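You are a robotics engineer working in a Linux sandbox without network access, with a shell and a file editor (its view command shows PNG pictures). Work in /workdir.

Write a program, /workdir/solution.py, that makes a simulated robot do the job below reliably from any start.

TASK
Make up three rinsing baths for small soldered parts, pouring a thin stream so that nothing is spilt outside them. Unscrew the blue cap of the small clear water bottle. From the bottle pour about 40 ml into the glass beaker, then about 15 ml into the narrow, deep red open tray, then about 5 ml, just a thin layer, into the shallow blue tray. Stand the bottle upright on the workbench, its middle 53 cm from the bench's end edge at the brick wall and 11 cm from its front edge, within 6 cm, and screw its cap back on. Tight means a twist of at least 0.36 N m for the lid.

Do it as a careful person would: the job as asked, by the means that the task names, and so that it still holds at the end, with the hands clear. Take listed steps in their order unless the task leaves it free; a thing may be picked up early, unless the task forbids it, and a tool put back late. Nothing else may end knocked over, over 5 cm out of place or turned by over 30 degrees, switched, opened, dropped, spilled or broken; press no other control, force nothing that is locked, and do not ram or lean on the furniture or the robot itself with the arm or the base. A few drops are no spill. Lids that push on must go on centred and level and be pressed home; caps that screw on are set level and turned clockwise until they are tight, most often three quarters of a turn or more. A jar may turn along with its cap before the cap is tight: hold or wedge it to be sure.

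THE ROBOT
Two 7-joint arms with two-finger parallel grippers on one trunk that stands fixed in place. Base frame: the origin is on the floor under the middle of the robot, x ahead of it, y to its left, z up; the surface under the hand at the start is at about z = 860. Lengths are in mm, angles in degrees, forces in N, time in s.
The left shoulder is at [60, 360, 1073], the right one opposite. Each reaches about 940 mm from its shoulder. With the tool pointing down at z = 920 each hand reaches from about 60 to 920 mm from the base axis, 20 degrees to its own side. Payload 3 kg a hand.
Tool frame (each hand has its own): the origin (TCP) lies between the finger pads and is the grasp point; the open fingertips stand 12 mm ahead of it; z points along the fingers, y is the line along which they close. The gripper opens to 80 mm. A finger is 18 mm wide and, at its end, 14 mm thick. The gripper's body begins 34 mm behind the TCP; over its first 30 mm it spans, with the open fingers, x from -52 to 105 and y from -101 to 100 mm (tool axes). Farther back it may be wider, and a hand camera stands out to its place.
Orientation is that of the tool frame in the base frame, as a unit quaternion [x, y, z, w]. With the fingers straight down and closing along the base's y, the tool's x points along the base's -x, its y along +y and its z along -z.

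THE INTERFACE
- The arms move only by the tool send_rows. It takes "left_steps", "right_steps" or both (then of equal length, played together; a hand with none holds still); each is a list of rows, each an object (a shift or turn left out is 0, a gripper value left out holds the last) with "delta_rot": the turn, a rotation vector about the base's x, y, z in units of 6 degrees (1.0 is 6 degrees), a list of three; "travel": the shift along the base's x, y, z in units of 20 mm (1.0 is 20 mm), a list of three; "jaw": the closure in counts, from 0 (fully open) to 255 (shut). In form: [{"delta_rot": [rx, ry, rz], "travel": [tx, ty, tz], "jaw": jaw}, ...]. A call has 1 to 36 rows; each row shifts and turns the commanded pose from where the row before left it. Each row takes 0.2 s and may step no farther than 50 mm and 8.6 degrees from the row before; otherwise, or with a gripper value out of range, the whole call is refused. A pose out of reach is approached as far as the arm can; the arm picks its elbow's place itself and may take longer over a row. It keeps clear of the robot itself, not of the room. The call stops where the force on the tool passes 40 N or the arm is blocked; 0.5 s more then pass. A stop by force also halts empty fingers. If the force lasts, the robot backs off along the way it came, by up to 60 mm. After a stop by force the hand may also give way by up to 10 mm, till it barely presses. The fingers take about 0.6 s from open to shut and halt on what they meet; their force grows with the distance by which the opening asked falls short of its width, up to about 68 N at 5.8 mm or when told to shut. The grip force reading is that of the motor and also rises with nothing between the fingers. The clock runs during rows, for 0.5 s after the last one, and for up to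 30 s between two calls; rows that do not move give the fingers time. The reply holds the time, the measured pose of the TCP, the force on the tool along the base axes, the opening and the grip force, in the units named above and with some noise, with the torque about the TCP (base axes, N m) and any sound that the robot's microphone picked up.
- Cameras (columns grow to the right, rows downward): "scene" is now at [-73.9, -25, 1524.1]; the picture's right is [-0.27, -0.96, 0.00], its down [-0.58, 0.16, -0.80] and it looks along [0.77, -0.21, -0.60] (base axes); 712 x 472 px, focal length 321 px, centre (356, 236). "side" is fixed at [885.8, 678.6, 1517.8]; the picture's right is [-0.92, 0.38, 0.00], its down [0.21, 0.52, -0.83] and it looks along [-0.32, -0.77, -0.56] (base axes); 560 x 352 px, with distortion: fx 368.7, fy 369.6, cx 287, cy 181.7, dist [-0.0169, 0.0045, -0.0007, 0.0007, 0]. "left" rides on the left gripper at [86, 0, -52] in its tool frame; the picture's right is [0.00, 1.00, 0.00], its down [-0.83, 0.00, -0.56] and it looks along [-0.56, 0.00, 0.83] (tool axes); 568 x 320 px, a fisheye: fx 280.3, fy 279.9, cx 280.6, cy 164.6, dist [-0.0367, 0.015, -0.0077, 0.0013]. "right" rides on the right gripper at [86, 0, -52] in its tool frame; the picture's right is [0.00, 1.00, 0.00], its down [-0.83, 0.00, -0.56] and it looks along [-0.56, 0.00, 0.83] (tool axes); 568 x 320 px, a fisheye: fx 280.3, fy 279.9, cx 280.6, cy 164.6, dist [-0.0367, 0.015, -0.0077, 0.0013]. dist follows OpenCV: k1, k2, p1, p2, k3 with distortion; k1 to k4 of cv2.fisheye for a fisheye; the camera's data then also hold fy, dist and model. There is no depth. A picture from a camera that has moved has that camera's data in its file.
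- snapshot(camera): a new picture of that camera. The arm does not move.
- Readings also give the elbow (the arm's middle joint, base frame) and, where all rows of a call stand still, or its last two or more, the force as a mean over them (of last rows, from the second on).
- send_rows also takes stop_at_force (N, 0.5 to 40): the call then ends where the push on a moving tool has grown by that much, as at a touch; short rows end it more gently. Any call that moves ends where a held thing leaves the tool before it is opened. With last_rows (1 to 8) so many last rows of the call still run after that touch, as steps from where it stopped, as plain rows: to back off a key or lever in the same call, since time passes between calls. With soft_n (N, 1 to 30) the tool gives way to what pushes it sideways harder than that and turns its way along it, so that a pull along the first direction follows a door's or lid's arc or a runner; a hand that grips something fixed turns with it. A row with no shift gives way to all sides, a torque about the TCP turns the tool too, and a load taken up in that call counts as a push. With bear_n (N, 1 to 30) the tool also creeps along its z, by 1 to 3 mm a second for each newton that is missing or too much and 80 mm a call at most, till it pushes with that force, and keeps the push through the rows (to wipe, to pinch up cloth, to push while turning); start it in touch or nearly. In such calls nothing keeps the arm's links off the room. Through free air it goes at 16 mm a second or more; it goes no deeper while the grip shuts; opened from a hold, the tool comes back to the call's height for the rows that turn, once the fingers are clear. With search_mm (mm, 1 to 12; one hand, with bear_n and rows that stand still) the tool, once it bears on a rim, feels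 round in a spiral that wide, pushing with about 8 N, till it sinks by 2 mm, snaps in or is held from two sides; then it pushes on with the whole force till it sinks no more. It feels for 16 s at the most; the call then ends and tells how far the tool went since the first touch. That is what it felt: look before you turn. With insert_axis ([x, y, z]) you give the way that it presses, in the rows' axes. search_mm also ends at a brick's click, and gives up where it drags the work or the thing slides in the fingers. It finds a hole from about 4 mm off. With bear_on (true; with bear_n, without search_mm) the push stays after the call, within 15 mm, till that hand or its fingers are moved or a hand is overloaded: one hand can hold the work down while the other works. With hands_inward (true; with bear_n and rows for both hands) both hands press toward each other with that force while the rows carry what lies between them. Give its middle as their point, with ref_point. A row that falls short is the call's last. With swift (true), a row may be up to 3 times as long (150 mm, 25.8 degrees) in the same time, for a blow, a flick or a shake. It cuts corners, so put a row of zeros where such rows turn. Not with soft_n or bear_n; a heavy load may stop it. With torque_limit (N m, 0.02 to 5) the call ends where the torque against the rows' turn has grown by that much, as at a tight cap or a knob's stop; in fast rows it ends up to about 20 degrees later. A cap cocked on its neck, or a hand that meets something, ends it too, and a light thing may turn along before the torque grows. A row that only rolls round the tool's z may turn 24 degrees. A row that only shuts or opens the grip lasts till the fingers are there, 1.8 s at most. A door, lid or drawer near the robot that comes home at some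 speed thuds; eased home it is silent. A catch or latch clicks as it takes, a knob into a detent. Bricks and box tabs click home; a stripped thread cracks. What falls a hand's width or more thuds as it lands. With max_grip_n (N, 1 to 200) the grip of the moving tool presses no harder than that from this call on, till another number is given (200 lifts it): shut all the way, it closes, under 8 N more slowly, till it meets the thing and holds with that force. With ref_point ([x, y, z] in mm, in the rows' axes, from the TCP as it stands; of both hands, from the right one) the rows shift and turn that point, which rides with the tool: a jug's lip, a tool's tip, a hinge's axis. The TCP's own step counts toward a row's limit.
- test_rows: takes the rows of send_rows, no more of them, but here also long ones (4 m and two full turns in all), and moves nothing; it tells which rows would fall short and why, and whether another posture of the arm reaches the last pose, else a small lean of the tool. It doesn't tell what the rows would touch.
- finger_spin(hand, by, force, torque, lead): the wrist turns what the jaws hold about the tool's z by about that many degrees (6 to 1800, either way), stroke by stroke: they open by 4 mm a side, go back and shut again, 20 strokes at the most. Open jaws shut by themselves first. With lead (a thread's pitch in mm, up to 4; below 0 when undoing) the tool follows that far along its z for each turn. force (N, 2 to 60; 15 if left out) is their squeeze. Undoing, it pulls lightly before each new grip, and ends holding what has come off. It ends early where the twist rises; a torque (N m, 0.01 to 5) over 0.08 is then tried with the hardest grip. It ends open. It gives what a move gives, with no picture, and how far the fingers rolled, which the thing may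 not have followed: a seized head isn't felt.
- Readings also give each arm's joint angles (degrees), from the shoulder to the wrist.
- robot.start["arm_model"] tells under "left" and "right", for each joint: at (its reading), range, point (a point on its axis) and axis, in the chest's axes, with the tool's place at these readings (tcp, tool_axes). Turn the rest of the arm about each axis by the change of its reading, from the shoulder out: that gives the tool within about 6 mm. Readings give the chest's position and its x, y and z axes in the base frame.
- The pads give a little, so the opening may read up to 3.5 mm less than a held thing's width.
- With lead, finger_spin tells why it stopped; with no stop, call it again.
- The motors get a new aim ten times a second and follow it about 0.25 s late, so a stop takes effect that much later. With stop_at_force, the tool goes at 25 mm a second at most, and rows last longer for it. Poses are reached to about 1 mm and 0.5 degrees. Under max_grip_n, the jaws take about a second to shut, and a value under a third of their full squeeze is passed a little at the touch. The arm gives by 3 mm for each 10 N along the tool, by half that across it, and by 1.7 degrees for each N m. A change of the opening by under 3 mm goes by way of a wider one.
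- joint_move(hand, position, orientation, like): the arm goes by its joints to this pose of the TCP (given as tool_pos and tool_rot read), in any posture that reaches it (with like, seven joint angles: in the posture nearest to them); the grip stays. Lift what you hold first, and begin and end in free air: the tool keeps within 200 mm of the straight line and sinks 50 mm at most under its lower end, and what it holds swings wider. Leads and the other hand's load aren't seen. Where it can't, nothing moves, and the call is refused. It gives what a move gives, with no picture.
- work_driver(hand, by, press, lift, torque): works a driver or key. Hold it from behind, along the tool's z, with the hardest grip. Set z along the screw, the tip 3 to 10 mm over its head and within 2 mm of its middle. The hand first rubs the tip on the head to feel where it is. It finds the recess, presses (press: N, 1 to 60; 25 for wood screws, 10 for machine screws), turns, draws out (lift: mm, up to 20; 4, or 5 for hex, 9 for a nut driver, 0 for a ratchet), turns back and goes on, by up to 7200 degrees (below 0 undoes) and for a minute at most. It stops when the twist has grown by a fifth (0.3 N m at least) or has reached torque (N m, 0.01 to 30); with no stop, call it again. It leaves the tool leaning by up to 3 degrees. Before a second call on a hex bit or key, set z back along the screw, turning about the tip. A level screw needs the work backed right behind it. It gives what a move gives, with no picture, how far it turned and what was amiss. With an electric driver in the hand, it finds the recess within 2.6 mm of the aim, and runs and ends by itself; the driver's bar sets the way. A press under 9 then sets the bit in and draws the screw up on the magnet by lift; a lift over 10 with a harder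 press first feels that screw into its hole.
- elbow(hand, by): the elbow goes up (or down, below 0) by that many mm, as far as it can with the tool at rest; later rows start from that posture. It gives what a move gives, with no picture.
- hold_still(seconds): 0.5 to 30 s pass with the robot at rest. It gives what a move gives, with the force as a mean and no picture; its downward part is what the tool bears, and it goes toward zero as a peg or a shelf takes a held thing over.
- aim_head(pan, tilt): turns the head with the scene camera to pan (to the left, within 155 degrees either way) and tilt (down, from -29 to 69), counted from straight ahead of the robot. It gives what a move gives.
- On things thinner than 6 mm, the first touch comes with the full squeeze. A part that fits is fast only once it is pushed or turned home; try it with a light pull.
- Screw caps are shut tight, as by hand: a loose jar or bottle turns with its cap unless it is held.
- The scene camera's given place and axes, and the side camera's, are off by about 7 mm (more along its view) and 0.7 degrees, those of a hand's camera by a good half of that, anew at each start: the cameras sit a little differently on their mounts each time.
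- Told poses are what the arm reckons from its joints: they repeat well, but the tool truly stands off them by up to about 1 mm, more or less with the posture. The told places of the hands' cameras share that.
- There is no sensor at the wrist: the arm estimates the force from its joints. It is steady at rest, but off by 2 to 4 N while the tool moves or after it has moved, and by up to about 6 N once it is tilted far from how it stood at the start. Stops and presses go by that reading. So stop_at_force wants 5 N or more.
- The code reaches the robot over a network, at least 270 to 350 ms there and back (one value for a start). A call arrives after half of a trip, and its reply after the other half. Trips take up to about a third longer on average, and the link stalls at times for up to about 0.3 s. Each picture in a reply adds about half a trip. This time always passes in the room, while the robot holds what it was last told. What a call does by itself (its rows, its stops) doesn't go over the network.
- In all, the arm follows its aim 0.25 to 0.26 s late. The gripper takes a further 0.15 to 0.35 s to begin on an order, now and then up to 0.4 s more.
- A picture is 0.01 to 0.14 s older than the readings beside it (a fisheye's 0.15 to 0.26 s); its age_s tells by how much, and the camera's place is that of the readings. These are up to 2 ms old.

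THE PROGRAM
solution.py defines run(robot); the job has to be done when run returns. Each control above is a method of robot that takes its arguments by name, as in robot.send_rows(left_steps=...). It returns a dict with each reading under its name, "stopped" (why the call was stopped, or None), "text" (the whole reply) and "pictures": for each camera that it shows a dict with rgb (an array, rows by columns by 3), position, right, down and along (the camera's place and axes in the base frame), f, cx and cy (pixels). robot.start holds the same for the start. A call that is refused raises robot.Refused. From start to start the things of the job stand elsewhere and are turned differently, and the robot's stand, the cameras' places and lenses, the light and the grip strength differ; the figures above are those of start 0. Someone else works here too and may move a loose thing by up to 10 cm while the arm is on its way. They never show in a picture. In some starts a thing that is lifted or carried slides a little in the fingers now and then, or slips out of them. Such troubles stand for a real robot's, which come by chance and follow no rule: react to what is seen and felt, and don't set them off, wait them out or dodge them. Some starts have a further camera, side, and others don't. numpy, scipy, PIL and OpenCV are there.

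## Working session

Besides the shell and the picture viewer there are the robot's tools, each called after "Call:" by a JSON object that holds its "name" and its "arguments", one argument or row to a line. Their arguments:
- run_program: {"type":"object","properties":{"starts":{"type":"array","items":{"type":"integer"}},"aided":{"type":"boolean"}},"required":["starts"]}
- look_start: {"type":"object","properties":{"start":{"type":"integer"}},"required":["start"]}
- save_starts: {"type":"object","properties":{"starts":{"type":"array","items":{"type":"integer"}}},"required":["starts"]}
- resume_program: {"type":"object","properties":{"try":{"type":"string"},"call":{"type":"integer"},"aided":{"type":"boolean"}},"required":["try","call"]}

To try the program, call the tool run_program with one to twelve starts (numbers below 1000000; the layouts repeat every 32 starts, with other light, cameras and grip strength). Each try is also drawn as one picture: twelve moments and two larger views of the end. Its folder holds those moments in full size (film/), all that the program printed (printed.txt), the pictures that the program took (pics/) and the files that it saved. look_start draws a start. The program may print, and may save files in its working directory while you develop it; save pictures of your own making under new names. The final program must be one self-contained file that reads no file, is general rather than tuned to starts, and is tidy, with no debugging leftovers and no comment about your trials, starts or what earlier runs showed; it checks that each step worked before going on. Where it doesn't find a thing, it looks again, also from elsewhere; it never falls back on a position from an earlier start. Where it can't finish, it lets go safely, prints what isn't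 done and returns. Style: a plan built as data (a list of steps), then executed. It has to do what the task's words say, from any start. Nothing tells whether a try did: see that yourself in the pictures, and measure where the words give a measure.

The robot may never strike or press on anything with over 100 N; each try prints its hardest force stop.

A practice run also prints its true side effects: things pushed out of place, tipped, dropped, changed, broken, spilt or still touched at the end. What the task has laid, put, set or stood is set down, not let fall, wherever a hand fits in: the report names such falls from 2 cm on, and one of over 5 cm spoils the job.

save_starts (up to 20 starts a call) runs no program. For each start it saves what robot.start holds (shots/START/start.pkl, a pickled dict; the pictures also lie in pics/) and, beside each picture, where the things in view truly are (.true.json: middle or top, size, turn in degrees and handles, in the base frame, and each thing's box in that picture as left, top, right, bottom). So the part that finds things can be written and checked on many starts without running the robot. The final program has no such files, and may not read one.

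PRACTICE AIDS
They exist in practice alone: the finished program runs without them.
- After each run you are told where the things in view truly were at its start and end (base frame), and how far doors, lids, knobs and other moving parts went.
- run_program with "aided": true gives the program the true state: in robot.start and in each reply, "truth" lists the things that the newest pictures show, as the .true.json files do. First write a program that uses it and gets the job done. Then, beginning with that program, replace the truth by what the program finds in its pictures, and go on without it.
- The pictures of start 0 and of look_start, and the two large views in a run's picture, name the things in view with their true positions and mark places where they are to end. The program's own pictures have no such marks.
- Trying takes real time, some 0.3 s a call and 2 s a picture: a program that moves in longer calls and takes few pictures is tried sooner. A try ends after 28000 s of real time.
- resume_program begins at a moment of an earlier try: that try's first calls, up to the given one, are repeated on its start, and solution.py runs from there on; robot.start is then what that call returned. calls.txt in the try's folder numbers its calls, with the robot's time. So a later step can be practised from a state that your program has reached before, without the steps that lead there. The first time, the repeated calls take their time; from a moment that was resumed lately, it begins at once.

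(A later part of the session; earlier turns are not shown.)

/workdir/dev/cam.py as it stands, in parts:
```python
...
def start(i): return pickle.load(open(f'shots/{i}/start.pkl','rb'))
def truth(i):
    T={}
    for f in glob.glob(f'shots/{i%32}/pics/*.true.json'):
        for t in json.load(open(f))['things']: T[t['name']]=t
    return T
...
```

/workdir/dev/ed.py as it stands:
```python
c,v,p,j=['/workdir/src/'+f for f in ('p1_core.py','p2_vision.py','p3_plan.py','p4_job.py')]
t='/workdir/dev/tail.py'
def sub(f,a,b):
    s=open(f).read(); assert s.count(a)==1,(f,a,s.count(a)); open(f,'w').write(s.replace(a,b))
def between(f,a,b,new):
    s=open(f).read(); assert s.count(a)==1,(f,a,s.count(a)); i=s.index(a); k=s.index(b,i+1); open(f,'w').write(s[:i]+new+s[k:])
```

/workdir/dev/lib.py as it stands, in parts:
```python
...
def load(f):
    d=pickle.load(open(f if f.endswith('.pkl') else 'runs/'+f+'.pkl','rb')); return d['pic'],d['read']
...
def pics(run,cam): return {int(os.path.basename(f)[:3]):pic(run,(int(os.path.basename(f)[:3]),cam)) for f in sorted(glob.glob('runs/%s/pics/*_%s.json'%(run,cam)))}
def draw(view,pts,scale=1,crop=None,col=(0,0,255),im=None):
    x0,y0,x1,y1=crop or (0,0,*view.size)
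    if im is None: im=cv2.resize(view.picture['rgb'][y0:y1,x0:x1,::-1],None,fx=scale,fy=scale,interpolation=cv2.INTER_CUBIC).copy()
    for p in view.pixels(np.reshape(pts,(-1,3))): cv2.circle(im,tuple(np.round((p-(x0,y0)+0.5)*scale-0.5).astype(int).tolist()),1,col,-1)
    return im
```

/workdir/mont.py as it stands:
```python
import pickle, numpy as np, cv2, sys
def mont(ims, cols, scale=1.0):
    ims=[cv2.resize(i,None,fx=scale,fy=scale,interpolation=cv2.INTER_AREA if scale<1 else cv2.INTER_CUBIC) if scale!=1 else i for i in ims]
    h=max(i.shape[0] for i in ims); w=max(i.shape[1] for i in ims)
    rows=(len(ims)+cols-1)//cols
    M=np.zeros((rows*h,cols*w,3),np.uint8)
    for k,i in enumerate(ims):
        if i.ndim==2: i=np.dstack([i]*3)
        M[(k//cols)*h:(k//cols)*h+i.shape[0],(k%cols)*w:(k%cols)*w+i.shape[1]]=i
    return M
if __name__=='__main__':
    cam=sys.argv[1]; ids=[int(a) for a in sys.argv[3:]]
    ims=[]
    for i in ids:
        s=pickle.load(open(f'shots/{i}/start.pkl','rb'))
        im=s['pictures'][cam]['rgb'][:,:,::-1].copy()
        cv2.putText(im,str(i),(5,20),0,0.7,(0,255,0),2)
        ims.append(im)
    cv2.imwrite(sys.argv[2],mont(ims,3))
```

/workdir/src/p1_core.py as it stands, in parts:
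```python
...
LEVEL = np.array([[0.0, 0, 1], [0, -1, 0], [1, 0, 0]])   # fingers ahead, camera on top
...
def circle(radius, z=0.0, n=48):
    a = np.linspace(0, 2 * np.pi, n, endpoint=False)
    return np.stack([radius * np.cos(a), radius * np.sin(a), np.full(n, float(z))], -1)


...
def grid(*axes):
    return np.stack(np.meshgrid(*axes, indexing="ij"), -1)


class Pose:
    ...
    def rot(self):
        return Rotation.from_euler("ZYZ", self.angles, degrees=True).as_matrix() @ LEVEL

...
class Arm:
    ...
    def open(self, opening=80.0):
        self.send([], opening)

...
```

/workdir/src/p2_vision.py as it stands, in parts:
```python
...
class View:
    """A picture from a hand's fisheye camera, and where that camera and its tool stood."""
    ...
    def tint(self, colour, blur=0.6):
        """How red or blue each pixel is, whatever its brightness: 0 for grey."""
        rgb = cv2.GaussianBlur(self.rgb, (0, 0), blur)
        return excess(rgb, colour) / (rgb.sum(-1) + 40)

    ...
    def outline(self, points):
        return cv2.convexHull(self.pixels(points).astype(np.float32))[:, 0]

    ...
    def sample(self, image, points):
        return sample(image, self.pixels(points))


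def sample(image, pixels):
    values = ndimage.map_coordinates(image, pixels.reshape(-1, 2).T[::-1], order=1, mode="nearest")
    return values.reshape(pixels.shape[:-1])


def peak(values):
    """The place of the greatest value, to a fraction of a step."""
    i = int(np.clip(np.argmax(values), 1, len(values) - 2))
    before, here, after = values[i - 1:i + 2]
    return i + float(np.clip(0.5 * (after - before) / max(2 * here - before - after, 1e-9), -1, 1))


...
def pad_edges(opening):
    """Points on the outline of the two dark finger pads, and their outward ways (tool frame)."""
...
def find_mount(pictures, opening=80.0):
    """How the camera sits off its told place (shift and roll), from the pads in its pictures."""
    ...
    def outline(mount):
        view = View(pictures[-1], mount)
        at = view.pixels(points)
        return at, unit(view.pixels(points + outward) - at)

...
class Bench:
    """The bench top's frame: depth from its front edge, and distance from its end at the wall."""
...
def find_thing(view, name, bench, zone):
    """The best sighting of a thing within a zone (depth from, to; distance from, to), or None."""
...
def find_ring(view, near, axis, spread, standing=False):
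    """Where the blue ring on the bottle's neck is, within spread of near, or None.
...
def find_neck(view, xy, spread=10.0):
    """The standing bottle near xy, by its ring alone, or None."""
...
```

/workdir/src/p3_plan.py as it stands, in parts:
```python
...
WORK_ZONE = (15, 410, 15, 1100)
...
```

View /workdir/v/a.png

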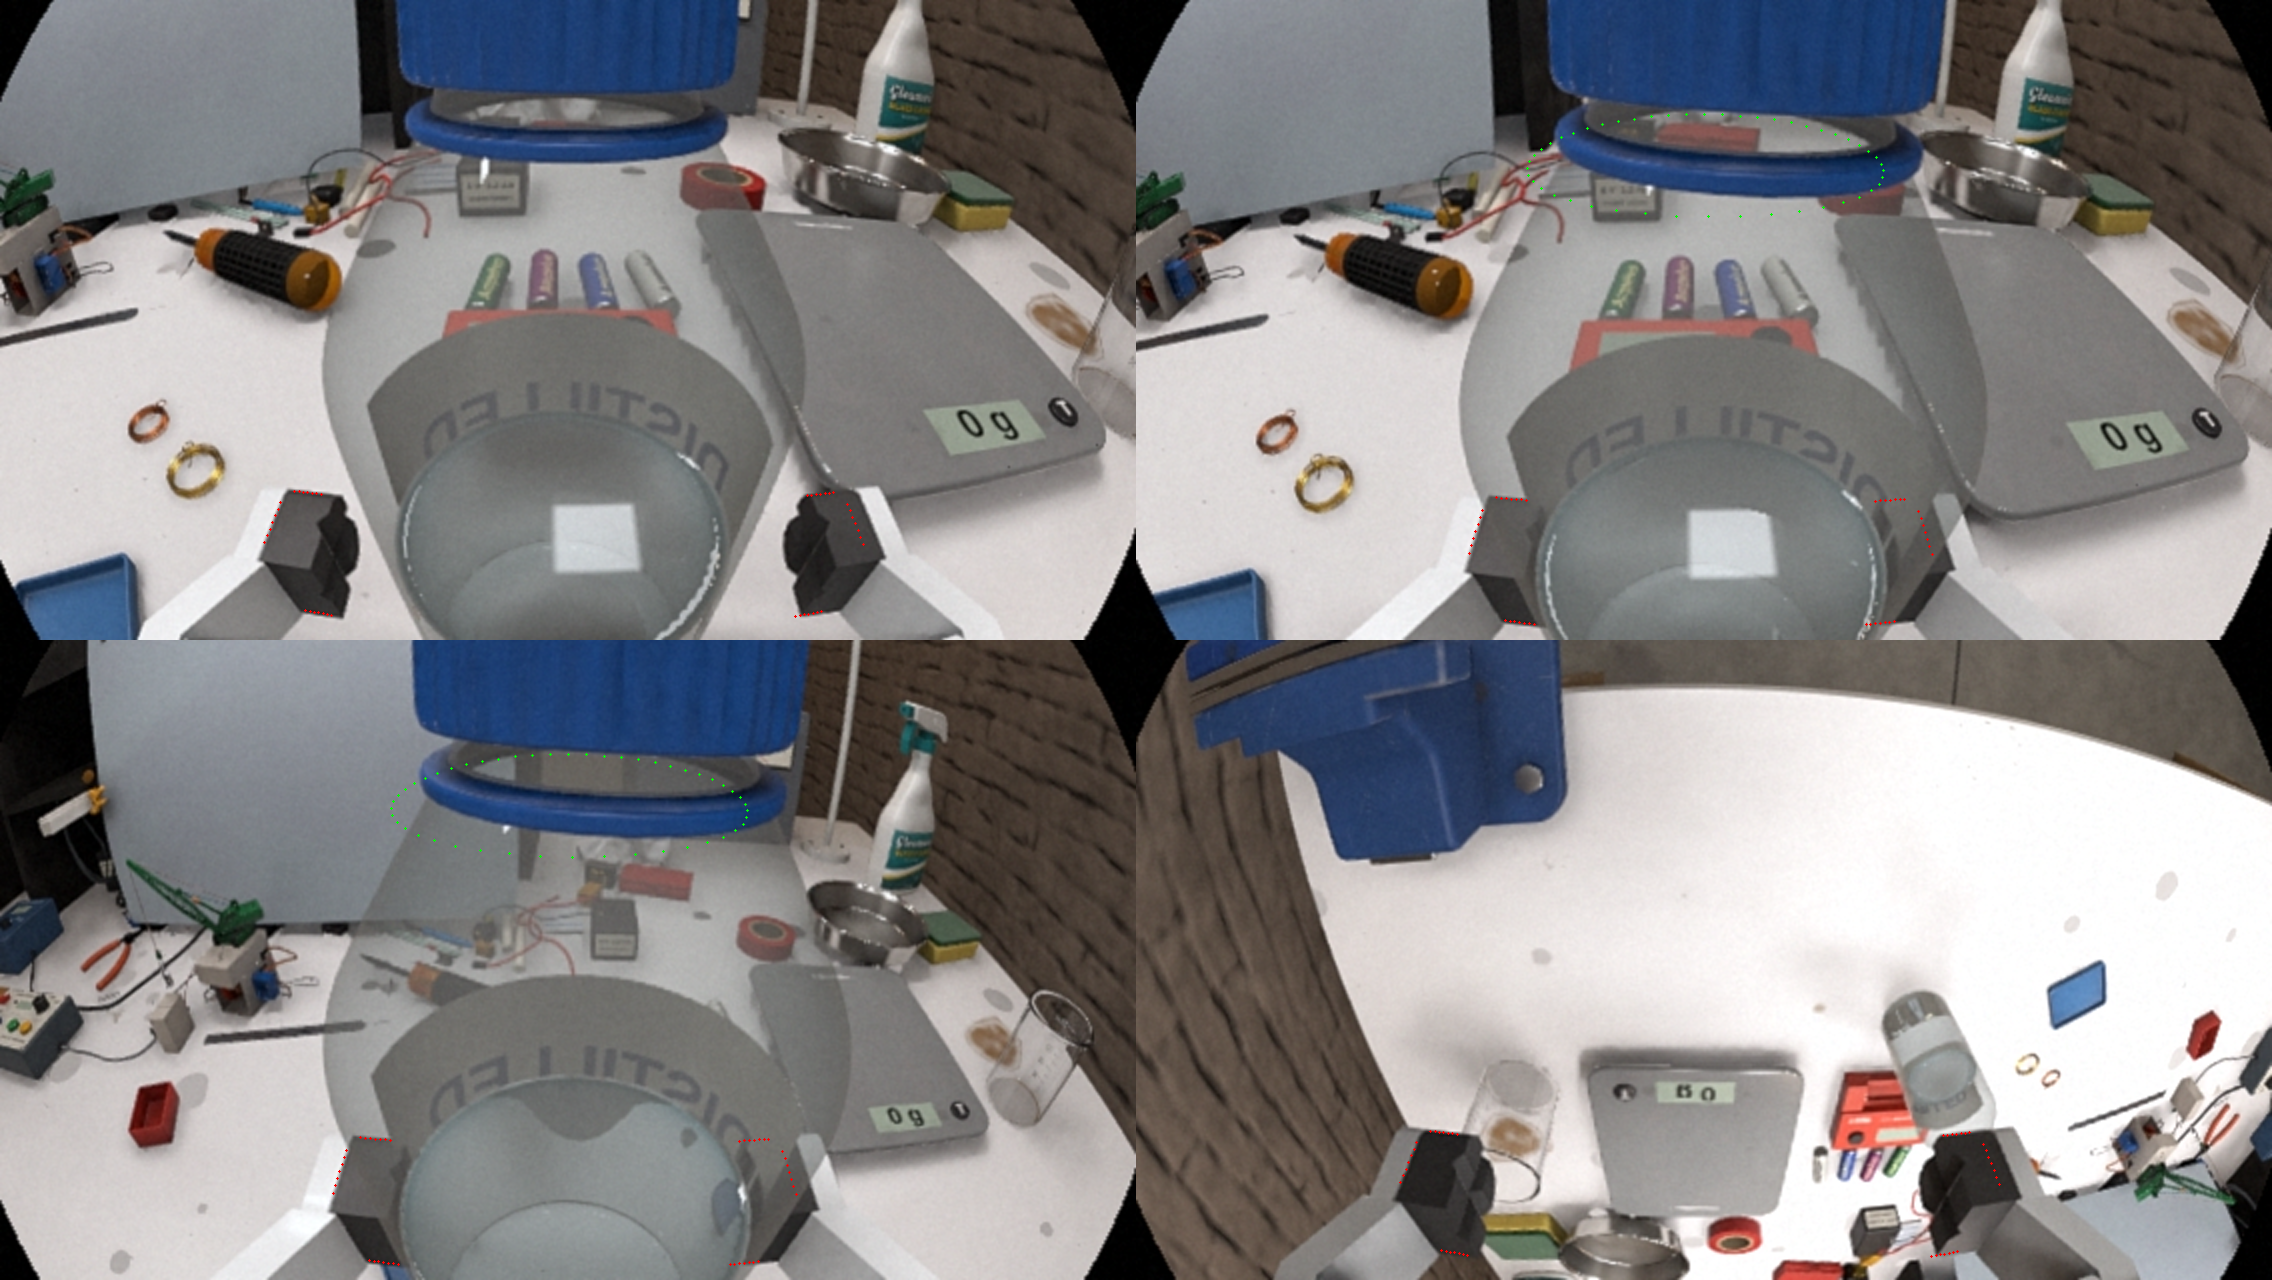

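```bash
cd /workdir && cat > dev/t12.py <<'E'
exec(open('dev/lib.py').read())
ims=[]
for run,cam in [('021_start23','right'),('021_start23','left'),('021_start12','right'),('021_start12','left'),('015_start7','right'),('015_start7','left'),('015_start20','right'),('015_start20','left')]:
    P=pics(run,cam); ks=sorted(P)[:3]; L=[P[k] for k in ks]
    m=find_mount(L); print(run,cam,ks,None if m is None else np.round(m,1))
    v=View(L[-1],m if m is not None else np.zeros(4)); place,rot=v.tool
    mx=np.max([p['rgb'] for p in L],axis=0)
    v.picture=dict(v.picture,rgb=(255*(mx/255.)**0.6).astype(np.uint8))
    pts,_=pad_edges(80)
    ims.append(draw(v,place+pts@rot.T,3,crop=(100,220,470,320)))
cv2.imwrite('v/a.png',np.vstack([np.hstack(ims[i:i+2]) for i in range(0,len(ims),2)]))
E
python3 dev/t12.py
```

```text
021_start23 right [0, 9, 11] [-0.6  0.4  8.7  0.2]
021_start23 left [0, 2, 5] [-0.  -4.6  4.4 -0.1]
021_start12 right [0, 9, 11] [-0.   0.1 -1.  -0.1]
021_start12 left [0, 2, 5] [-1.4  1.1 -5.5  0.1]
015_start7 right [0, 9, 11] [5.1 2.5 7.2 0.3]
015_start7 left [0, 2, 5] [-0.4  0.3 -4.5 -0. ]
015_start20 right [0, 9, 11] [ 0.3  2.2 -1.7 -0.4]
015_start20 left [0, 2, 5] [ 0.3  2.5 -2.7  0.3]
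```

View /workdir/v/a.png

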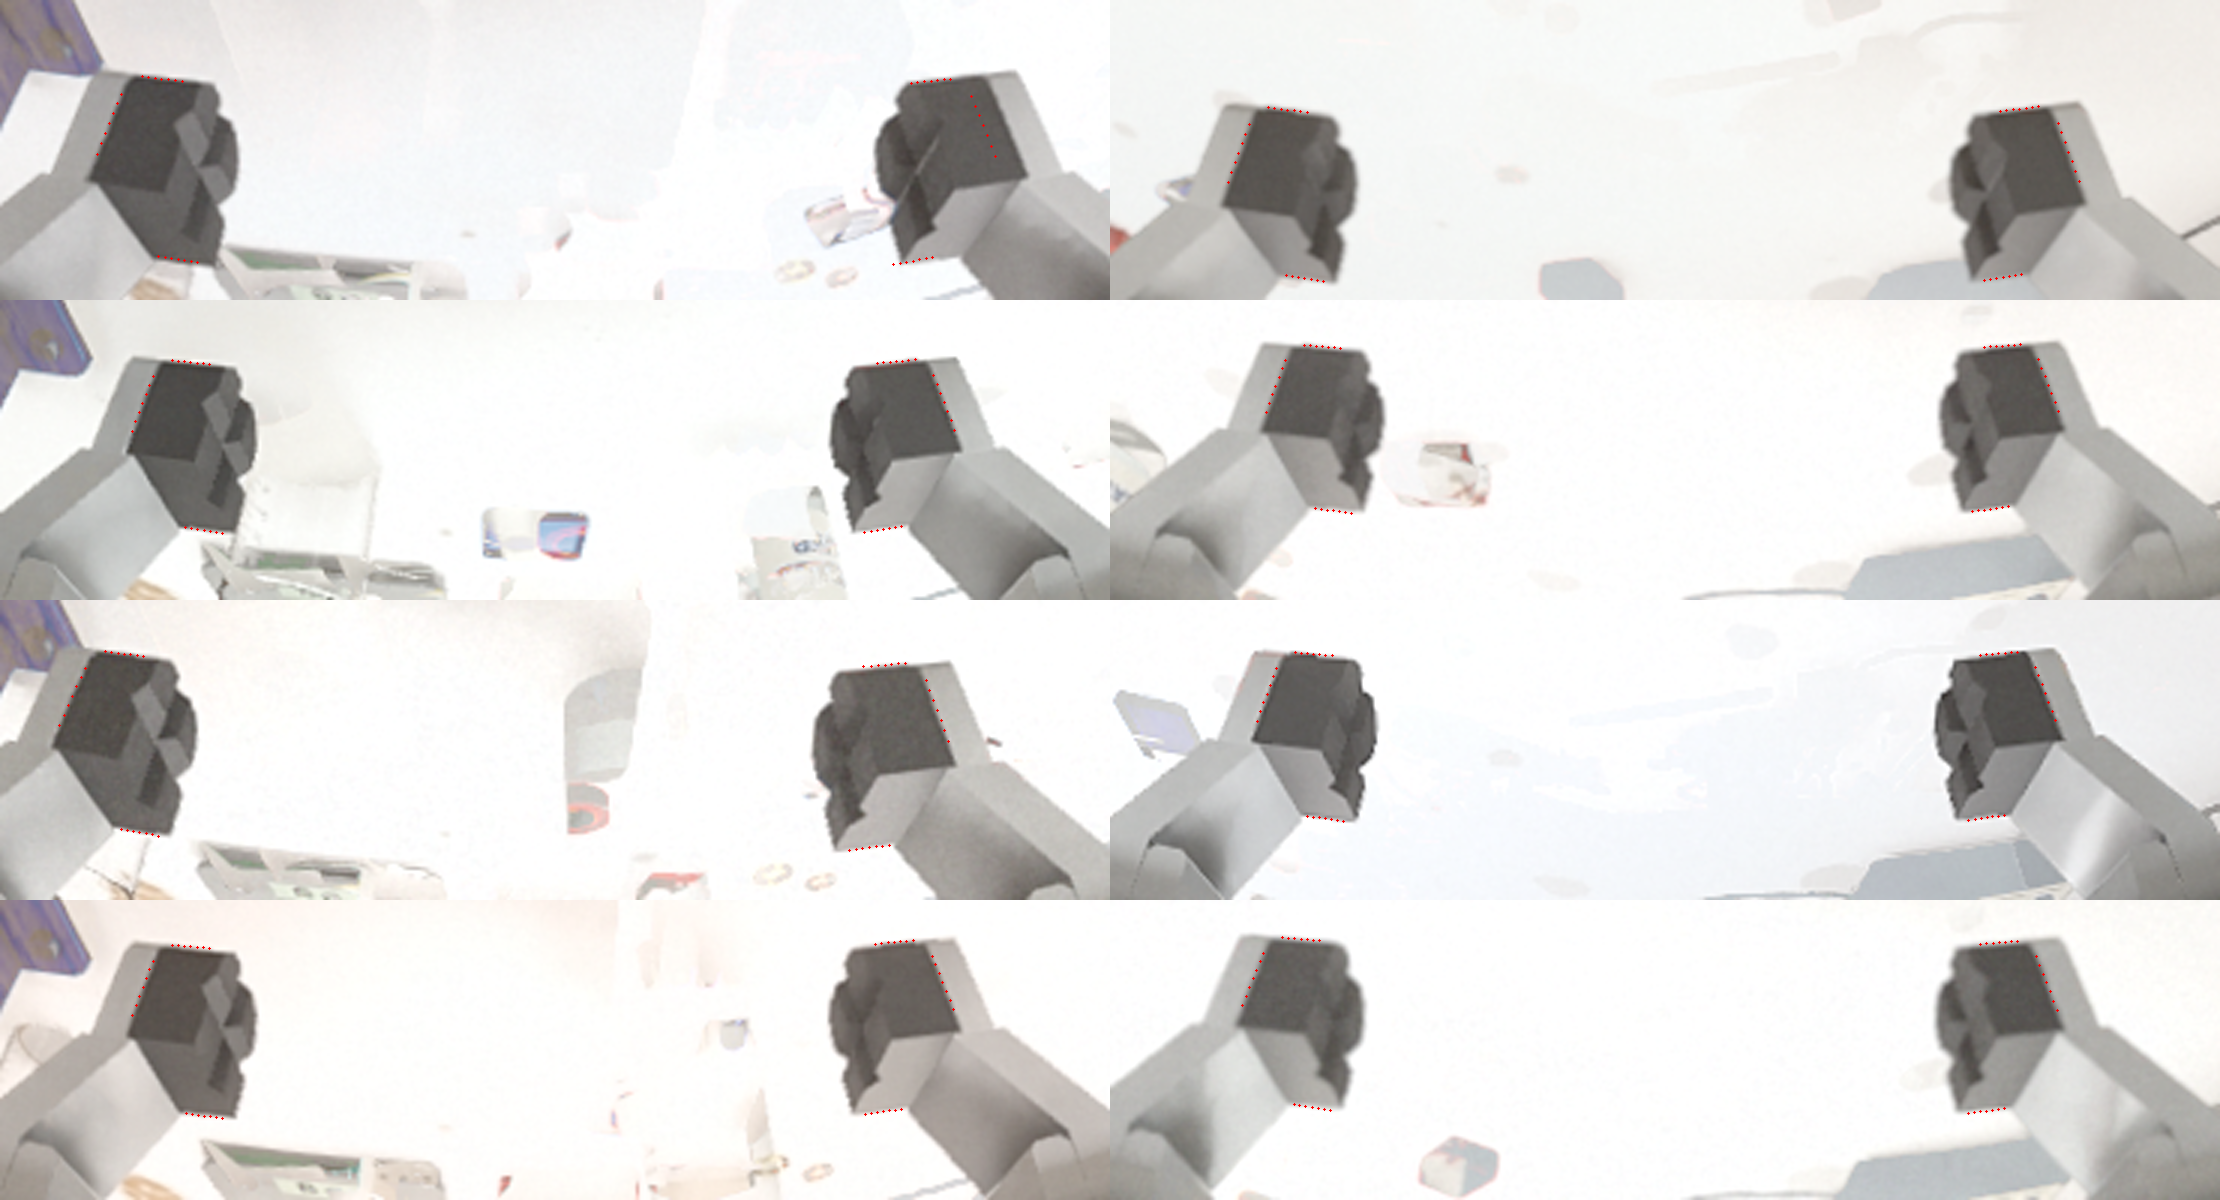

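```bash
cd /workdir && python3 - <<'E'
exec(open('dev/ed.py').read())
between(v,'    best = (-np.inf, None)\n    shifts = grid(np.arange(-26','\n\n# ---------------------------------------------------------------- the bench','''    best = (-np.inf, None)
    shifts = grid(np.arange(-40, 41, 1.5), np.arange(-40, 41, 1.5)).reshape(-1, 1, 2)
    for depth in np.arange(-21, 22, 1.5):
        at, out = outline((0, 0, depth, 0))
        step = sample(light, at + 2 * out + shifts) - sample(light, at - 2 * out + shifts)
        score = np.clip(step, -0.3, 0.5).mean(1)
        best = max(best, (score.max(), at + shifts[score.argmax()]), key=lambda item: item[0])
    mount = least_squares(lambda m: (outline(m)[0] - best[1]).ravel(), np.zeros(4)).x
    offsets = np.arange(-3, 3.1, 0.5)
    for _ in range(3):
        at, out = outline(mount)
        seen = at[:, 1] < len(light) - 4
        across = sample(np.exp(light), at[:, None] + offsets[:, None] * out[:, None])
        edge = at + out * np.array([[offsets[0] + 0.5 * peak(np.gradient(a))] for a in across])
        fit = least_squares(lambda m: ((outline(m)[0] - edge) * out).sum(1) * seen, mount,
                            loss="soft_l1", f_scale=0.4)
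        mount = fit.x
    worst_edge = np.median(np.abs(fit.fun).reshape(2, -1, 3), axis=1).max()
    return mount if best[0] > 0.25 and worst_edge < 1.2 else None
''')
E
python3 dev/t12.py; ls shots | wc -l; cat > dev/t13.py <<'E'
exec(open('dev/lib.py').read())
import time
ls=least_squares
for i in sorted(map(int,os.listdir('shots'))):
    s=start(i); out=[]
    for cam in ('left','right'):
        t0=time.time(); m=find_mount([s['pictures'][cam]]); out.append(None if m is None else np.round(m,1).tolist())
    print(i,out,round(time.time()-t0,2))
E
python3 dev/t13.py
```

```text
021_start23 right [0, 9, 11] [-2.2  1.5 11.4  0.2]
021_start23 left [0, 2, 5] [ 0.  -4.6  4.4 -0.1]
021_start12 right [0, 9, 11] [-0.   0.2 -0.9 -0.1]
021_start12 left [0, 2, 5] [-1.4  1.1 -5.5  0.1]
015_start7 right [0, 9, 11] [5.1 2.5 7.3 0.4]
015_start7 left [0, 2, 5] [-0.4  0.3 -4.5 -0.1]
015_start20 right [0, 9, 11] [ 0.3  2.2 -1.7 -0.5]
015_start20 left [0, 2, 5] [ 0.3  2.6 -2.6  0.3]
40
0 [[-1.8, -0.8, 1.5, -0.4], None] 0.39
1 [[2.5, 0.8, -5.6, 0.4], [-2.6, 1.2, -4.8, -0.1]] 0.38
2 [None, [-0.5, -0.2, -2.2, -0.1]] 0.39
3 [[0.1, -0.3, 0.3, 0.2], [2.0, 1.3, 0.3, 0.3]] 0.39
4 [None, None] 0.38
5 [[2.5, 3.4, 1.3, -0.3], [-1.5, -0.4, -1.9, -0.4]] 0.39
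6 [[-0.1, -2.1, -5.1, -0.3], [0.7, -0.4, 0.8, 0.5]] 0.39
7 [[-0.5, 0.3, -4.4, -0.1], [5.2, 2.5, 7.3, 0.3]] 0.39
8 [[1.8, -1.3, 0.6, -0.2], None] 0.38
9 [None, [-0.7, -1.1, 1.3, 0.1]] 0.38
10 [None, None] 0.39
11 [[-2.0, -0.2, 4.0, 0.3], None] 0.39
12 [[-1.4, 1.1, -5.6, 0.1], [0.1, 0.2, -0.8, -0.2]] 0.39
13 [[1.0, -3.1, -1.2, 0.5], [4.2, 2.6, -8.1, -0.2]] 0.43
14 [[-3.1, 2.8, 9.5, 0.4], None] 0.4
15 [[-3.8, 1.1, 7.9, -0.3], [-0.6, 2.0, -7.1, -0.4]] 0.37
16 [None, None] 0.4
17 [[-0.5, -2.9, -2.4, -0.1], [-3.3, -2.8, 0.5, 0.3]] 0.38
18 [[-1.6, 1.3, 3.8, 0.1], [1.9, 1.5, -0.4, -0.1]] 0.39
19 [[-1.1, 0.9, 2.5, 0.1], [0.4, 3.1, 4.2, 0.2]] 0.38
20 [None, [0.3, 2.3, -1.6, -0.5]] 0.4
21 [[1.0, 0.0, -3.9, -0.1], None] 0.44
22 [[4.4, 3.4, 0.6, -0.3], None] 0.4
23 [[-0.0, -4.6, 4.3, -0.1], [-2.1, 1.5, 11.4, 0.2]] 0.4
24 [[2.6, -1.6, 2.3, -0.0], [-4.2, -0.5, -1.9, -0.3]] 0.4
25 [None, [2.9, 3.2, -2.3, -0.3]] 0.4
26 [[-3.9, -1.8, 3.5, -0.0], [-2.2, 0.8, -2.2, 0.0]] 0.39
27 [[3.8, -1.2, 6.1, 0.1], None] 0.4
28 [None, [-0.0, -2.1, 3.2, -0.2]] 0.43
29 [[3.7, 0.1, -1.4, -0.4], [0.8, -1.9, 4.6, -0.0]] 0.39
30 [None, None] 0.46
31 [[-2.0, -2.9, -0.1, 0.0], None] 0.38
32 [[-1.9, -0.5, -0.6, 0.3], None] 0.37
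33 [[0.7, 1.2, 4.6, -0.2], [-3.7, -3.0, 1.2, 0.1]] 0.46
34 [None, None] 0.4
35 [None, [0.3, 1.3, 1.3, 0.2]] 0.38
36 [None, None] 0.38
37 [None, None] 0.38
38 [[-0.9, 0.7, 2.5, -0.4], None] 0.39
39 [None, None] 0.46
```

```bash
cd /workdir && python3 - <<'E'
exec(open('dev/lib.py').read())
P=pics('021_start23','right'); Q=pics('022_start23','right')
m=find_mount([P[k] for k in (0,9,11)])
st=pickle.load(open('runs/021_start23/state2.pkl','rb')); bench=Bench(*st['bench'])
for name,p in [(k,P[k]) for k in (19,22,26,82,85)]+[(k,Q[k]) for k in (141,143,145)]:
    v=View(p,m); place,rot=v.tool
    r=find_ring(v,place+rot@np.array([68.3,0,4]),rot[:,0],9); print(name,np.round(r,1),np.round((r-place)@rot,2))
for name,p in [(k,P[k]) for k in (14,16,77,79,118)]+[(148,Q[148])]:
    v=View(p,m); print(name,np.round(v.tool[0]),find_thing(v,'bottle',bench,WORK_ZONE), find_neck(v,(867,4) if name<20 else (750,80)))
print(truth(23)['water bottle'])
v=View(Q[148],m)
cv2.imwrite('v/a.png',np.hstack([cv2.resize(Q[148]['rgb'][:,:,::-1],None,fx=2,fy=2),cv2.resize(cv2.cvtColor((np.clip(v.tint('blue')/0.3,0,1)*255).astype(np.uint8),cv2.COLOR_GRAY2BGR),None,fx=2,fy=2)]))
E
```

```text
19 [868.8   5.6 992.1] [68.13 -1.83  7.38]
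22 [868.7   2.2 992.1] [68.22  1.38  0.56]
26 [ 749.2   79.4 1144.8] [68.64  1.51 -0.53]
82 [750.6  80.7 992. ] [69.11 -1.77  6.49]
85 [750.2  77.9 992. ] [68.2   0.96  0.98]
141 [750.2  79.3 991.9] [68.57  0.26  0.17]
143 [751.1  82.  991.9] [68.57 -2.3   1.  ]
145 [751.1  82.  992. ] [68.59 -2.31  0.95]
14 [ 779.    3. 1076.] None Sighting(xy=array([872.49197922,   6.26936781]), angle=0.0, doubt=np.float64(0.9583802723886841))
16 [778.   6. 966.] Sighting(xy=array([874.79147017,   6.07934725]), angle=np.float64(6.905448906681627), doubt=np.float64(2.5557151500355673)) Sighting(xy=array([872.95260522,   6.02380701]), angle=0.0, doubt=np.float64(1.3636935136837913))
77 [ 654.   74. 1075.] Sighting(xy=array([755.04438483,  81.89207614]), angle=np.float64(-15.367368543942376), doubt=np.float64(1.144406442323985)) Sighting(xy=array([753.84551651,  81.78408397]), angle=0.0, doubt=np.float64(1.009495374768047))
79 [661.  78. 966.] Sighting(xy=array([755.84338611,  81.41032523]), angle=np.float64(-0.5774571092011627), doubt=np.float64(1.7175855260876272)) Sighting(xy=array([754.3897707 ,  81.29103322]), angle=0.0, doubt=np.float64(1.37534028699064))
118 [ 655.   76. 1076.] Sighting(xy=array([757.09871994,  84.35215998]), angle=np.float64(2.56195507364248), doubt=np.float64(1.4070793392238454)) Sighting(xy=array([756.40020972,  84.40206356]), angle=0.0, doubt=np.float64(1.0047468211251935))
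148 [656.  76. 965.] Sighting(xy=array([756.98074553,  82.72856482]), angle=np.float64(-5.677692709434538), doubt=np.float64(3.3776383260991993)) Sighting(xy=array([755.26492485,  82.89763461]), angle=0.0, doubt=np.float64(1.4831222739531338))
{'name': 'water bottle', 'centre': [869.0, 7.0, 934.0], 'size': [56.0, 56.0, 148.0], 'yaw': 81.0, 'tilt': 0, 'foot_top_z': [860.0, 1008.0], 'box': [144, 189, 186, 246]}
```

View /workdir/v/a.png

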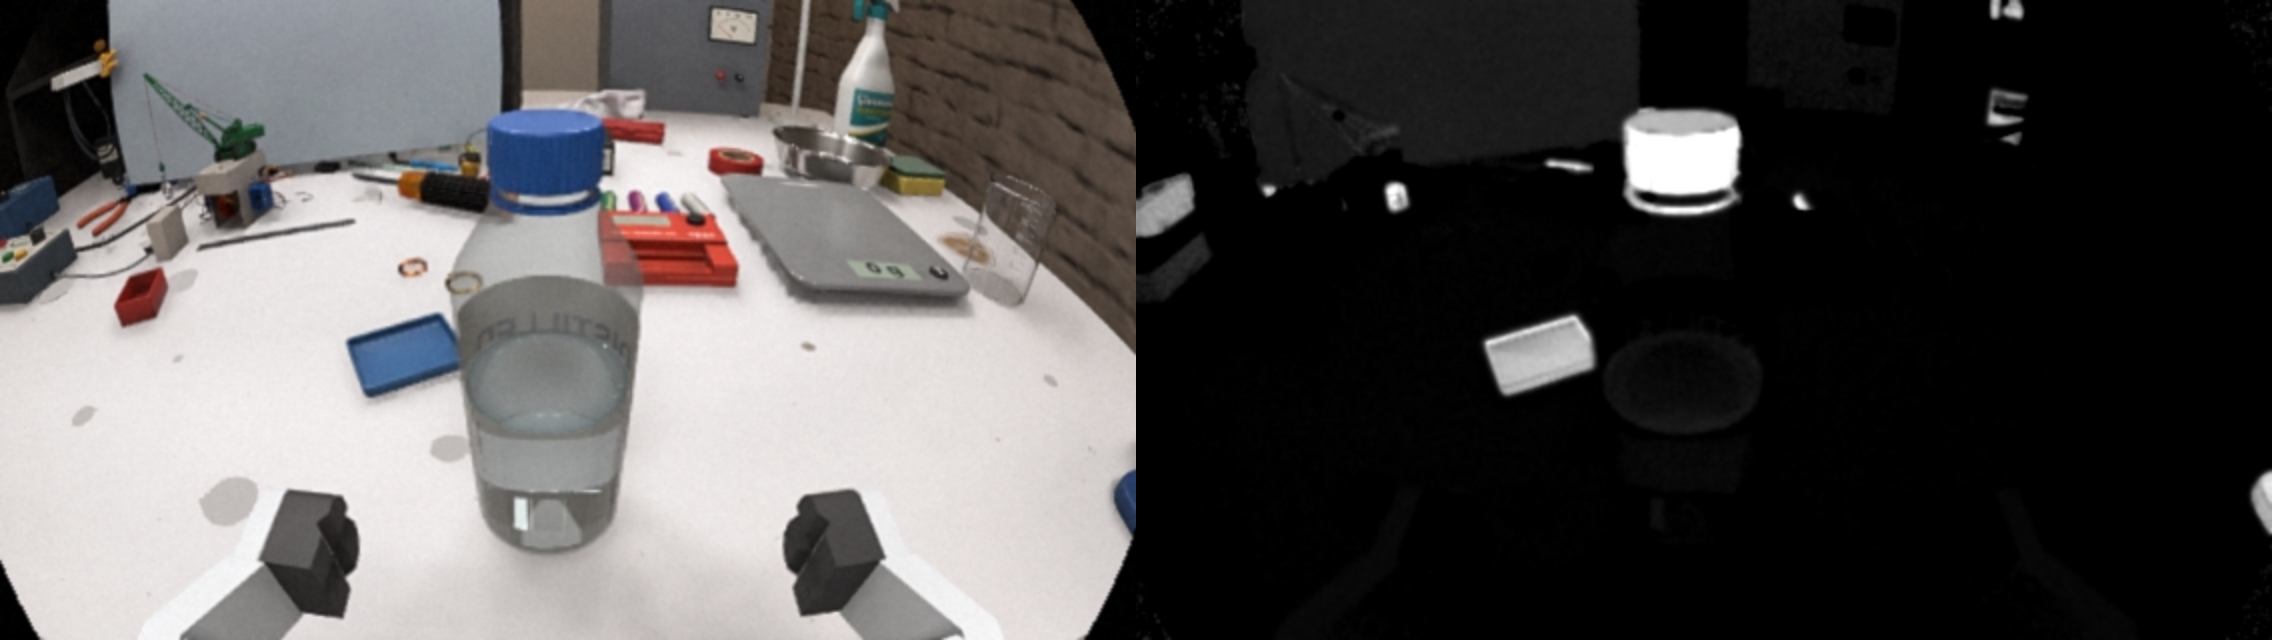

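```bash
cd /workdir
python3 - <<'E'
exec(open('dev/lib.py').read())
def prof(v):
    place,rot=v.tool
    r=find_ring(v,place+rot@np.array([68.3,0,0]),rot[:,0],5); ring=(r-place)@rot
    hs=np.arange(1.5,9,0.25)
    arc=circle(14.8,n=72)@LEVEL; arc=arc[arc[:,2]<-12]
    t=v.sample(v.tint('blue'),place+(ring+arc+hs[:,None,None]*np.array([1,0,0]))@rot.T)
    print(np.round(ring,1),' '.join('%.2f:%.2f'%(h,x) for h,x in zip(hs,np.median(t,1))))
P=pics('021_start23','right'); Q=pics('022_start23','right'); m=find_mount([P[k] for k in (0,9,11)])
for p in (P[22],P[26],P[85],Q[141]): prof(View(p,m))
for run in ('021_start12','015_start7','015_start20'):
    P=pics(run,'right'); m=find_mount([P[k] for k in (0,9,11)])
    for k,p in P.items():
        v=View(p,m)
        if abs(v.tool[0][2]-923)<3 and k<30:
            try: print(run,k,end=' '); prof(v)
            except Exception as e: print('x')
E
grep -h -A22 "STEP 2" runs/021_start12/log.txt runs/021_start23/log.txt runs/015_start7/log.txt runs/015_start20/log.txt | cut -c1-150 | grep -v find_ | grep "stop_at\|STEP\|max_grip"
```

```text
[68.2  1.4  0.7] 1.50:0.34 1.75:0.26 2.00:0.06 2.25:0.01 2.50:-0.00 2.75:-0.00 3.00:-0.01 3.25:-0.01 3.50:-0.00 3.75:-0.00 4.00:0.01 4.25:0.14 4.50:0.30 4.75:0.33 5.00:0.33 5.25:0.34 5.50:0.34 5.75:0.34 6.00:0.34 6.25:0.35 6.50:0.34 6.75:0.34 7.00:0.35 7.25:0.35 7.50:0.35 7.75:0.35 8.00:0.35 8.25:0.35 8.50:0.36 8.75:0.36
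[68.4  1.4  0.2] 1.50:0.32 1.75:0.23 2.00:0.06 2.25:0.01 2.50:0.00 2.75:0.00 3.00:0.00 3.25:0.00 3.50:-0.01 3.75:-0.00 4.00:0.03 4.25:0.21 4.50:0.32 4.75:0.35 5.00:0.35 5.25:0.35 5.50:0.35 5.75:0.35 6.00:0.35 6.25:0.35 6.50:0.35 6.75:0.36 7.00:0.36 7.25:0.36 7.50:0.36 7.75:0.35 8.00:0.36 8.25:0.36 8.50:0.36 8.75:0.36
[68.1  0.9  1.1] 1.50:0.14 1.75:0.12 2.00:0.08 2.25:0.02 2.50:0.00 2.75:0.01 3.00:0.00 3.25:-0.01 3.50:-0.01 3.75:0.01 4.00:0.01 4.25:0.02 4.50:0.02 4.75:0.01 5.00:0.01 5.25:0.01 5.50:0.01 5.75:-0.00 6.00:-0.00 6.25:0.00 6.50:0.00 6.75:0.00 7.00:0.00 7.25:0.00 7.50:0.00 7.75:0.00 8.00:0.00 8.25:0.00 8.50:0.00 8.75:0.01
[68.6  0.3  0.1] 1.50:0.34 1.75:0.24 2.00:0.04 2.25:0.01 2.50:0.00 2.75:0.00 3.00:-0.00 3.25:-0.01 3.50:-0.01 3.75:-0.01 4.00:0.00 4.25:0.09 4.50:0.28 4.75:0.33 5.00:0.34 5.25:0.34 5.50:0.35 5.75:0.35 6.00:0.35 6.25:0.35 6.50:0.35 6.75:0.35 7.00:0.35 7.25:0.35 7.50:0.35 7.75:0.36 8.00:0.35 8.25:0.36 8.50:0.35 8.75:0.36
021_start12 19 [69.   0.2 10. ] 1.50:0.26 1.75:0.23 2.00:0.12 2.25:0.05 2.50:0.02 2.75:0.01 3.00:0.00 3.25:-0.00 3.50:0.00 3.75:0.01 4.00:0.03 4.25:0.11 4.50:0.25 4.75:0.33 5.00:0.34 5.25:0.35 5.50:0.35 5.75:0.35 6.00:0.35 6.25:0.35 6.50:0.35 6.75:0.35 7.00:0.35 7.25:0.35 7.50:0.36 7.75:0.36 8.00:0.36 8.25:0.36 8.50:0.36 8.75:0.36
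021_start12 22 [67.6  0.2 -1.5] 1.50:0.25 1.75:0.31 2.00:0.33 2.25:0.23 2.50:0.08 2.75:0.03 3.00:0.01 3.25:0.00 3.50:0.00 3.75:0.00 4.00:0.01 4.25:0.03 4.50:0.15 4.75:0.29 5.00:0.32 5.25:0.32 5.50:0.33 5.75:0.33 6.00:0.33 6.25:0.34 6.50:0.34 6.75:0.34 7.00:0.34 7.25:0.34 7.50:0.33 7.75:0.34 8.00:0.34 8.25:0.34 8.50:0.34 8.75:0.34
015_start7 19 [69.2  1.6  8.4] 1.50:0.21 1.75:0.08 2.00:0.01 2.25:-0.01 2.50:-0.01 2.75:-0.01 3.00:-0.01 3.25:-0.01 3.50:-0.01 3.75:0.00 4.00:0.04 4.25:0.18 4.50:0.30 4.75:0.35 5.00:0.36 5.25:0.36 5.50:0.36 5.75:0.36 6.00:0.36 6.25:0.36 6.50:0.36 6.75:0.37 7.00:0.37 7.25:0.36 7.50:0.36 7.75:0.37 8.00:0.37 8.25:0.36 8.50:0.36 8.75:0.36
015_start7 22 [68.5  0.6 -1. ] 1.50:0.30 1.75:0.25 2.00:0.07 2.25:0.01 2.50:0.00 2.75:-0.00 3.00:-0.00 3.25:0.00 3.50:0.00 3.75:0.00 4.00:0.01 4.25:0.09 4.50:0.28 4.75:0.35 5.00:0.35 5.25:0.36 5.50:0.36 5.75:0.36 6.00:0.36 6.25:0.36 6.50:0.36 6.75:0.36 7.00:0.36 7.25:0.36 7.50:0.36 7.75:0.36 8.00:0.35 8.25:0.36 8.50:0.36 8.75:0.36
015_start20 19 [68.8  0.7  9.3] 1.50:0.26 1.75:0.19 2.00:0.07 2.25:0.02 2.50:0.01 2.75:0.00 3.00:0.00 3.25:0.00 3.50:0.00 3.75:0.01 4.00:0.03 4.25:0.12 4.50:0.24 4.75:0.32 5.00:0.35 5.25:0.35 5.50:0.35 5.75:0.35 6.00:0.35 6.25:0.35 6.50:0.36 6.75:0.36 7.00:0.36 7.25:0.35 7.50:0.36 7.75:0.36 8.00:0.36 8.25:0.36 8.50:0.36 8.75:0.36
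015_start20 22 [67.5  0.5 -0.3] 1.50:0.28 1.75:0.31 2.00:0.23 2.25:0.09 2.50:0.03 2.75:0.01 3.00:0.01 3.25:0.00 3.50:0.00 3.75:0.00 4.00:0.01 4.25:0.04 4.50:0.17 4.75:0.31 5.00:0.33 5.25:0.34 5.50:0.34 5.75:0.34 6.00:0.34 6.25:0.34 6.50:0.34 6.75:0.35 7.00:0.35 7.25:0.35 7.50:0.35 7.75:0.35 8.00:0.35 8.25:0.35 8.50:0.35 8.75:0.36
  23   45.7 STEP 2 unscrew the cap
  26   54.5 l 1 {'max_grip_n': 45.0} [708.1, 30.9, 1009.7] F [0.4, -1.3, 2.0] M [0.25, 0.18, -0.18] w 28.7 38.7 J [21.0, 36.0, 8.0, 76.0, -4.0, 69.0, 
  29   62.0 l 1 {'max_grip_n': 45.0} [709.2, 31.1, 1010.1] F [-0.5, -3.1, 0.6] M [0.03, 0.18, 0.05] w 28.7 40.5 J [21.0, 36.0, 8.0, 76.0, -6.0, 69.0, 
  32   69.4 l 1 {'max_grip_n': 45.0} [709.5, 31.1, 1010.1] F [-0.3, -3.6, 1.1] M [0.46, 0.12, -0.09] w 29.0 36.9 J [20.0, 36.0, 9.0, 75.0, -6.0, 69.0,
  35   78.4 l 1 {'max_grip_n': 45.0} [709.9, 30.9, 1009.9] F [1.2, -1.6, 0.1] M [0.48, 0.54, -0.26] w 28.4 37.9 J [20.0, 37.0, 9.0, 75.0, -6.0, 70.0, 
  37   82.8 l 6 {'stop_at_force': 8} [709.8, 30.8, 1018.9] F [0.6, -2.1, -3.9] M [0.23, 0.43, -0.34] w 28.4 38.2 J [30.0, 36.0, -4.0, 75.0, 3.0, 69.0,
  38   84.7 STEP 3 lay the cap aside
  40   91.6 l 10 {'stop_at_force': 6.0} [712.0, 450.8, 872.3] F [2.4, -0.4, 1.3] M [0.2, 0.56, -0.15] w 28.4 37.9 J [-1.0, 33.0, -7.0, 102.0, 6.0, 45.
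  23   46.4 STEP 2 unscrew the cap
  26   55.8 l 1 {'max_grip_n': 45.0} [746.7, 82.4, 1010.8] F [4.2, 1.2, 2.6] M [0.18, 0.14, 0.02] w 28.6 37.0 J [18.0, 39.0, 5.0, 71.0, -4.0, 70.0, -1
  29   63.1 l 1 {'max_grip_n': 45.0} [747.7, 82.4, 1009.4] F [1.5, -1.7, 0.0] M [0.15, 0.18, 0.05] w 28.8 41.1 J [18.0, 39.0, 6.0, 70.0, -5.0, 71.0, -
  32   70.2 l 1 {'max_grip_n': 45.0} [747.9, 82.3, 1009.7] F [0.4, -2.5, -0.2] M [0.23, 0.05, 0.02] w 28.7 43.1 J [18.0, 40.0, 6.0, 70.0, -5.0, 71.0, 
  35   77.9 l 1 {'max_grip_n': 45.0} [747.6, 82.6, 1010.3] F [1.1, -0.5, 0.6] M [0.11, -0.01, 0.03] w 28.6 43.2 J [19.0, 39.0, 5.0, 70.0, -4.0, 71.0, 
  37   82.6 l 6 {'stop_at_force': 8} [747.3, 80.9, 1018.4] F [1.6, -3.7, -2.9] M [-0.04, 0.14, -0.06] w 28.6 42.9 J [28.0, 39.0, -9.0, 69.0, 6.0, 72.0
  38   84.5 STEP 3 lay the cap aside
  40   91.0 l 10 {'stop_at_force': 6.0} [710.2, 401.6, 873.5] F [1.1, -1.0, 0.4] M [0.01, 0.25, 0.1] w 28.6 35.8 J [5.0, 32.0, -10.0, 104.0, 7.0, 44.0
  18   33.7 STEP 2 unscrew the cap
  21   44.1 l 9 {'swift': True, 'max_grip_n': 45.0} [673.9, -76.5, 1011.3] F [-0.9, 0.0, 4.0] M [0.03, -0.03, 0.14] w 28.5 J [37.0, 42.0, -3.0, 65.0, 
  23   50.4 l 9 {'swift': True, 'max_grip_n': 45.0} [673.5, -77.0, 1011.2] F [-0.8, 0.4, 2.7] M [0.08, -0.04, 0.06] w 28.9 J [37.0, 42.0, -2.0, 64.0, 
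  25   56.8 l 9 {'swift': True, 'max_grip_n': 45.0} [673.8, -77.1, 1011.1] F [-1.0, 0.7, 2.9] M [0.12, -0.1, 0.05] w 28.5 J [37.0, 42.0, -2.0, 64.0, 2
  27   63.0 l 9 {'swift': True, 'max_grip_n': 45.0} [674.1, -76.9, 1010.3] F [-0.7, 0.6, 1.2] M [0.13, 0.08, 0.18] w 28.9 J [37.0, 42.0, -2.0, 65.0, 1
  28   65.1 l 6 {'stop_at_force': 8} [673.9, -76.9, 1019.2] F [-0.5, 1.1, -0.9] M [-0.11, -0.18, 0.02] w 28.9 J [37.0, 42.0, -2.0, 64.0, 1.0, 74.0, 73
  29   66.9 STEP 3 lay the cap aside
  31   73.0 l 8 {'stop_at_force': 6.0} [659.7, 294.8, 872.1] F [-1.4, 0.9, 1.6] M [0.0, -0.09, 0.13] w 28.9 J [14.0, 25.0, -8.0, 116.0, 5.0, 39.0, 3.0
  34   79.9 STEP 4 pour 40 ml into the beaker
  18   33.2 STEP 2 unscrew the cap
  21   44.1 l 9 {'swift': True, 'max_grip_n': 45.0} [641.2, -37.5, 1010.7] F [0.2, -3.3, 3.3] M [0.01, -0.13, -0.21] w 28.7 J [36.0, 31.0, -2.0, 84.0,
  23   50.4 l 9 {'swift': True, 'max_grip_n': 45.0} [641.1, -37.4, 1011.5] F [1.3, -3.7, 2.7] M [0.04, 0.01, 0.0] w 28.7 J [36.0, 31.0, -2.0, 84.0, 1.
  25   56.6 l 9 {'swift': True, 'max_grip_n': 45.0} [641.4, -37.8, 1011.4] F [-0.8, -3.7, 5.4] M [0.16, 0.08, -0.27] w 28.7 J [35.0, 31.0, -1.0, 84.0,
  27   63.9 l 9 {'swift': True, 'max_grip_n': 45.0} [641.6, -37.2, 1010.1] F [0.9, -1.9, 1.5] M [0.11, -0.1, -0.05] w 28.5 J [35.0, 31.0, -1.0, 84.0, 
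  28   65.9 l 6 {'stop_at_force': 8} [641.5, -37.1, 1019.0] F [0.1, -1.7, -0.3] M [0.09, 0.06, -0.05] w 28.5 J [35.0, 30.0, -1.0, 83.0, 1.0, 66.0, 76.
  29   67.7 STEP 3 lay the cap aside
  31   73.6 l 8 {'stop_at_force': 6.0} [607.7, 304.1, 872.4] F [-0.3, -0.5, 0.4] M [0.17, -0.11, -0.14] w 28.5 J [13.0, 18.0, -7.0, 127.0, 4.0, 35.0, 
  34   80.6 STEP 4 pour 40 ml into the beaker
```

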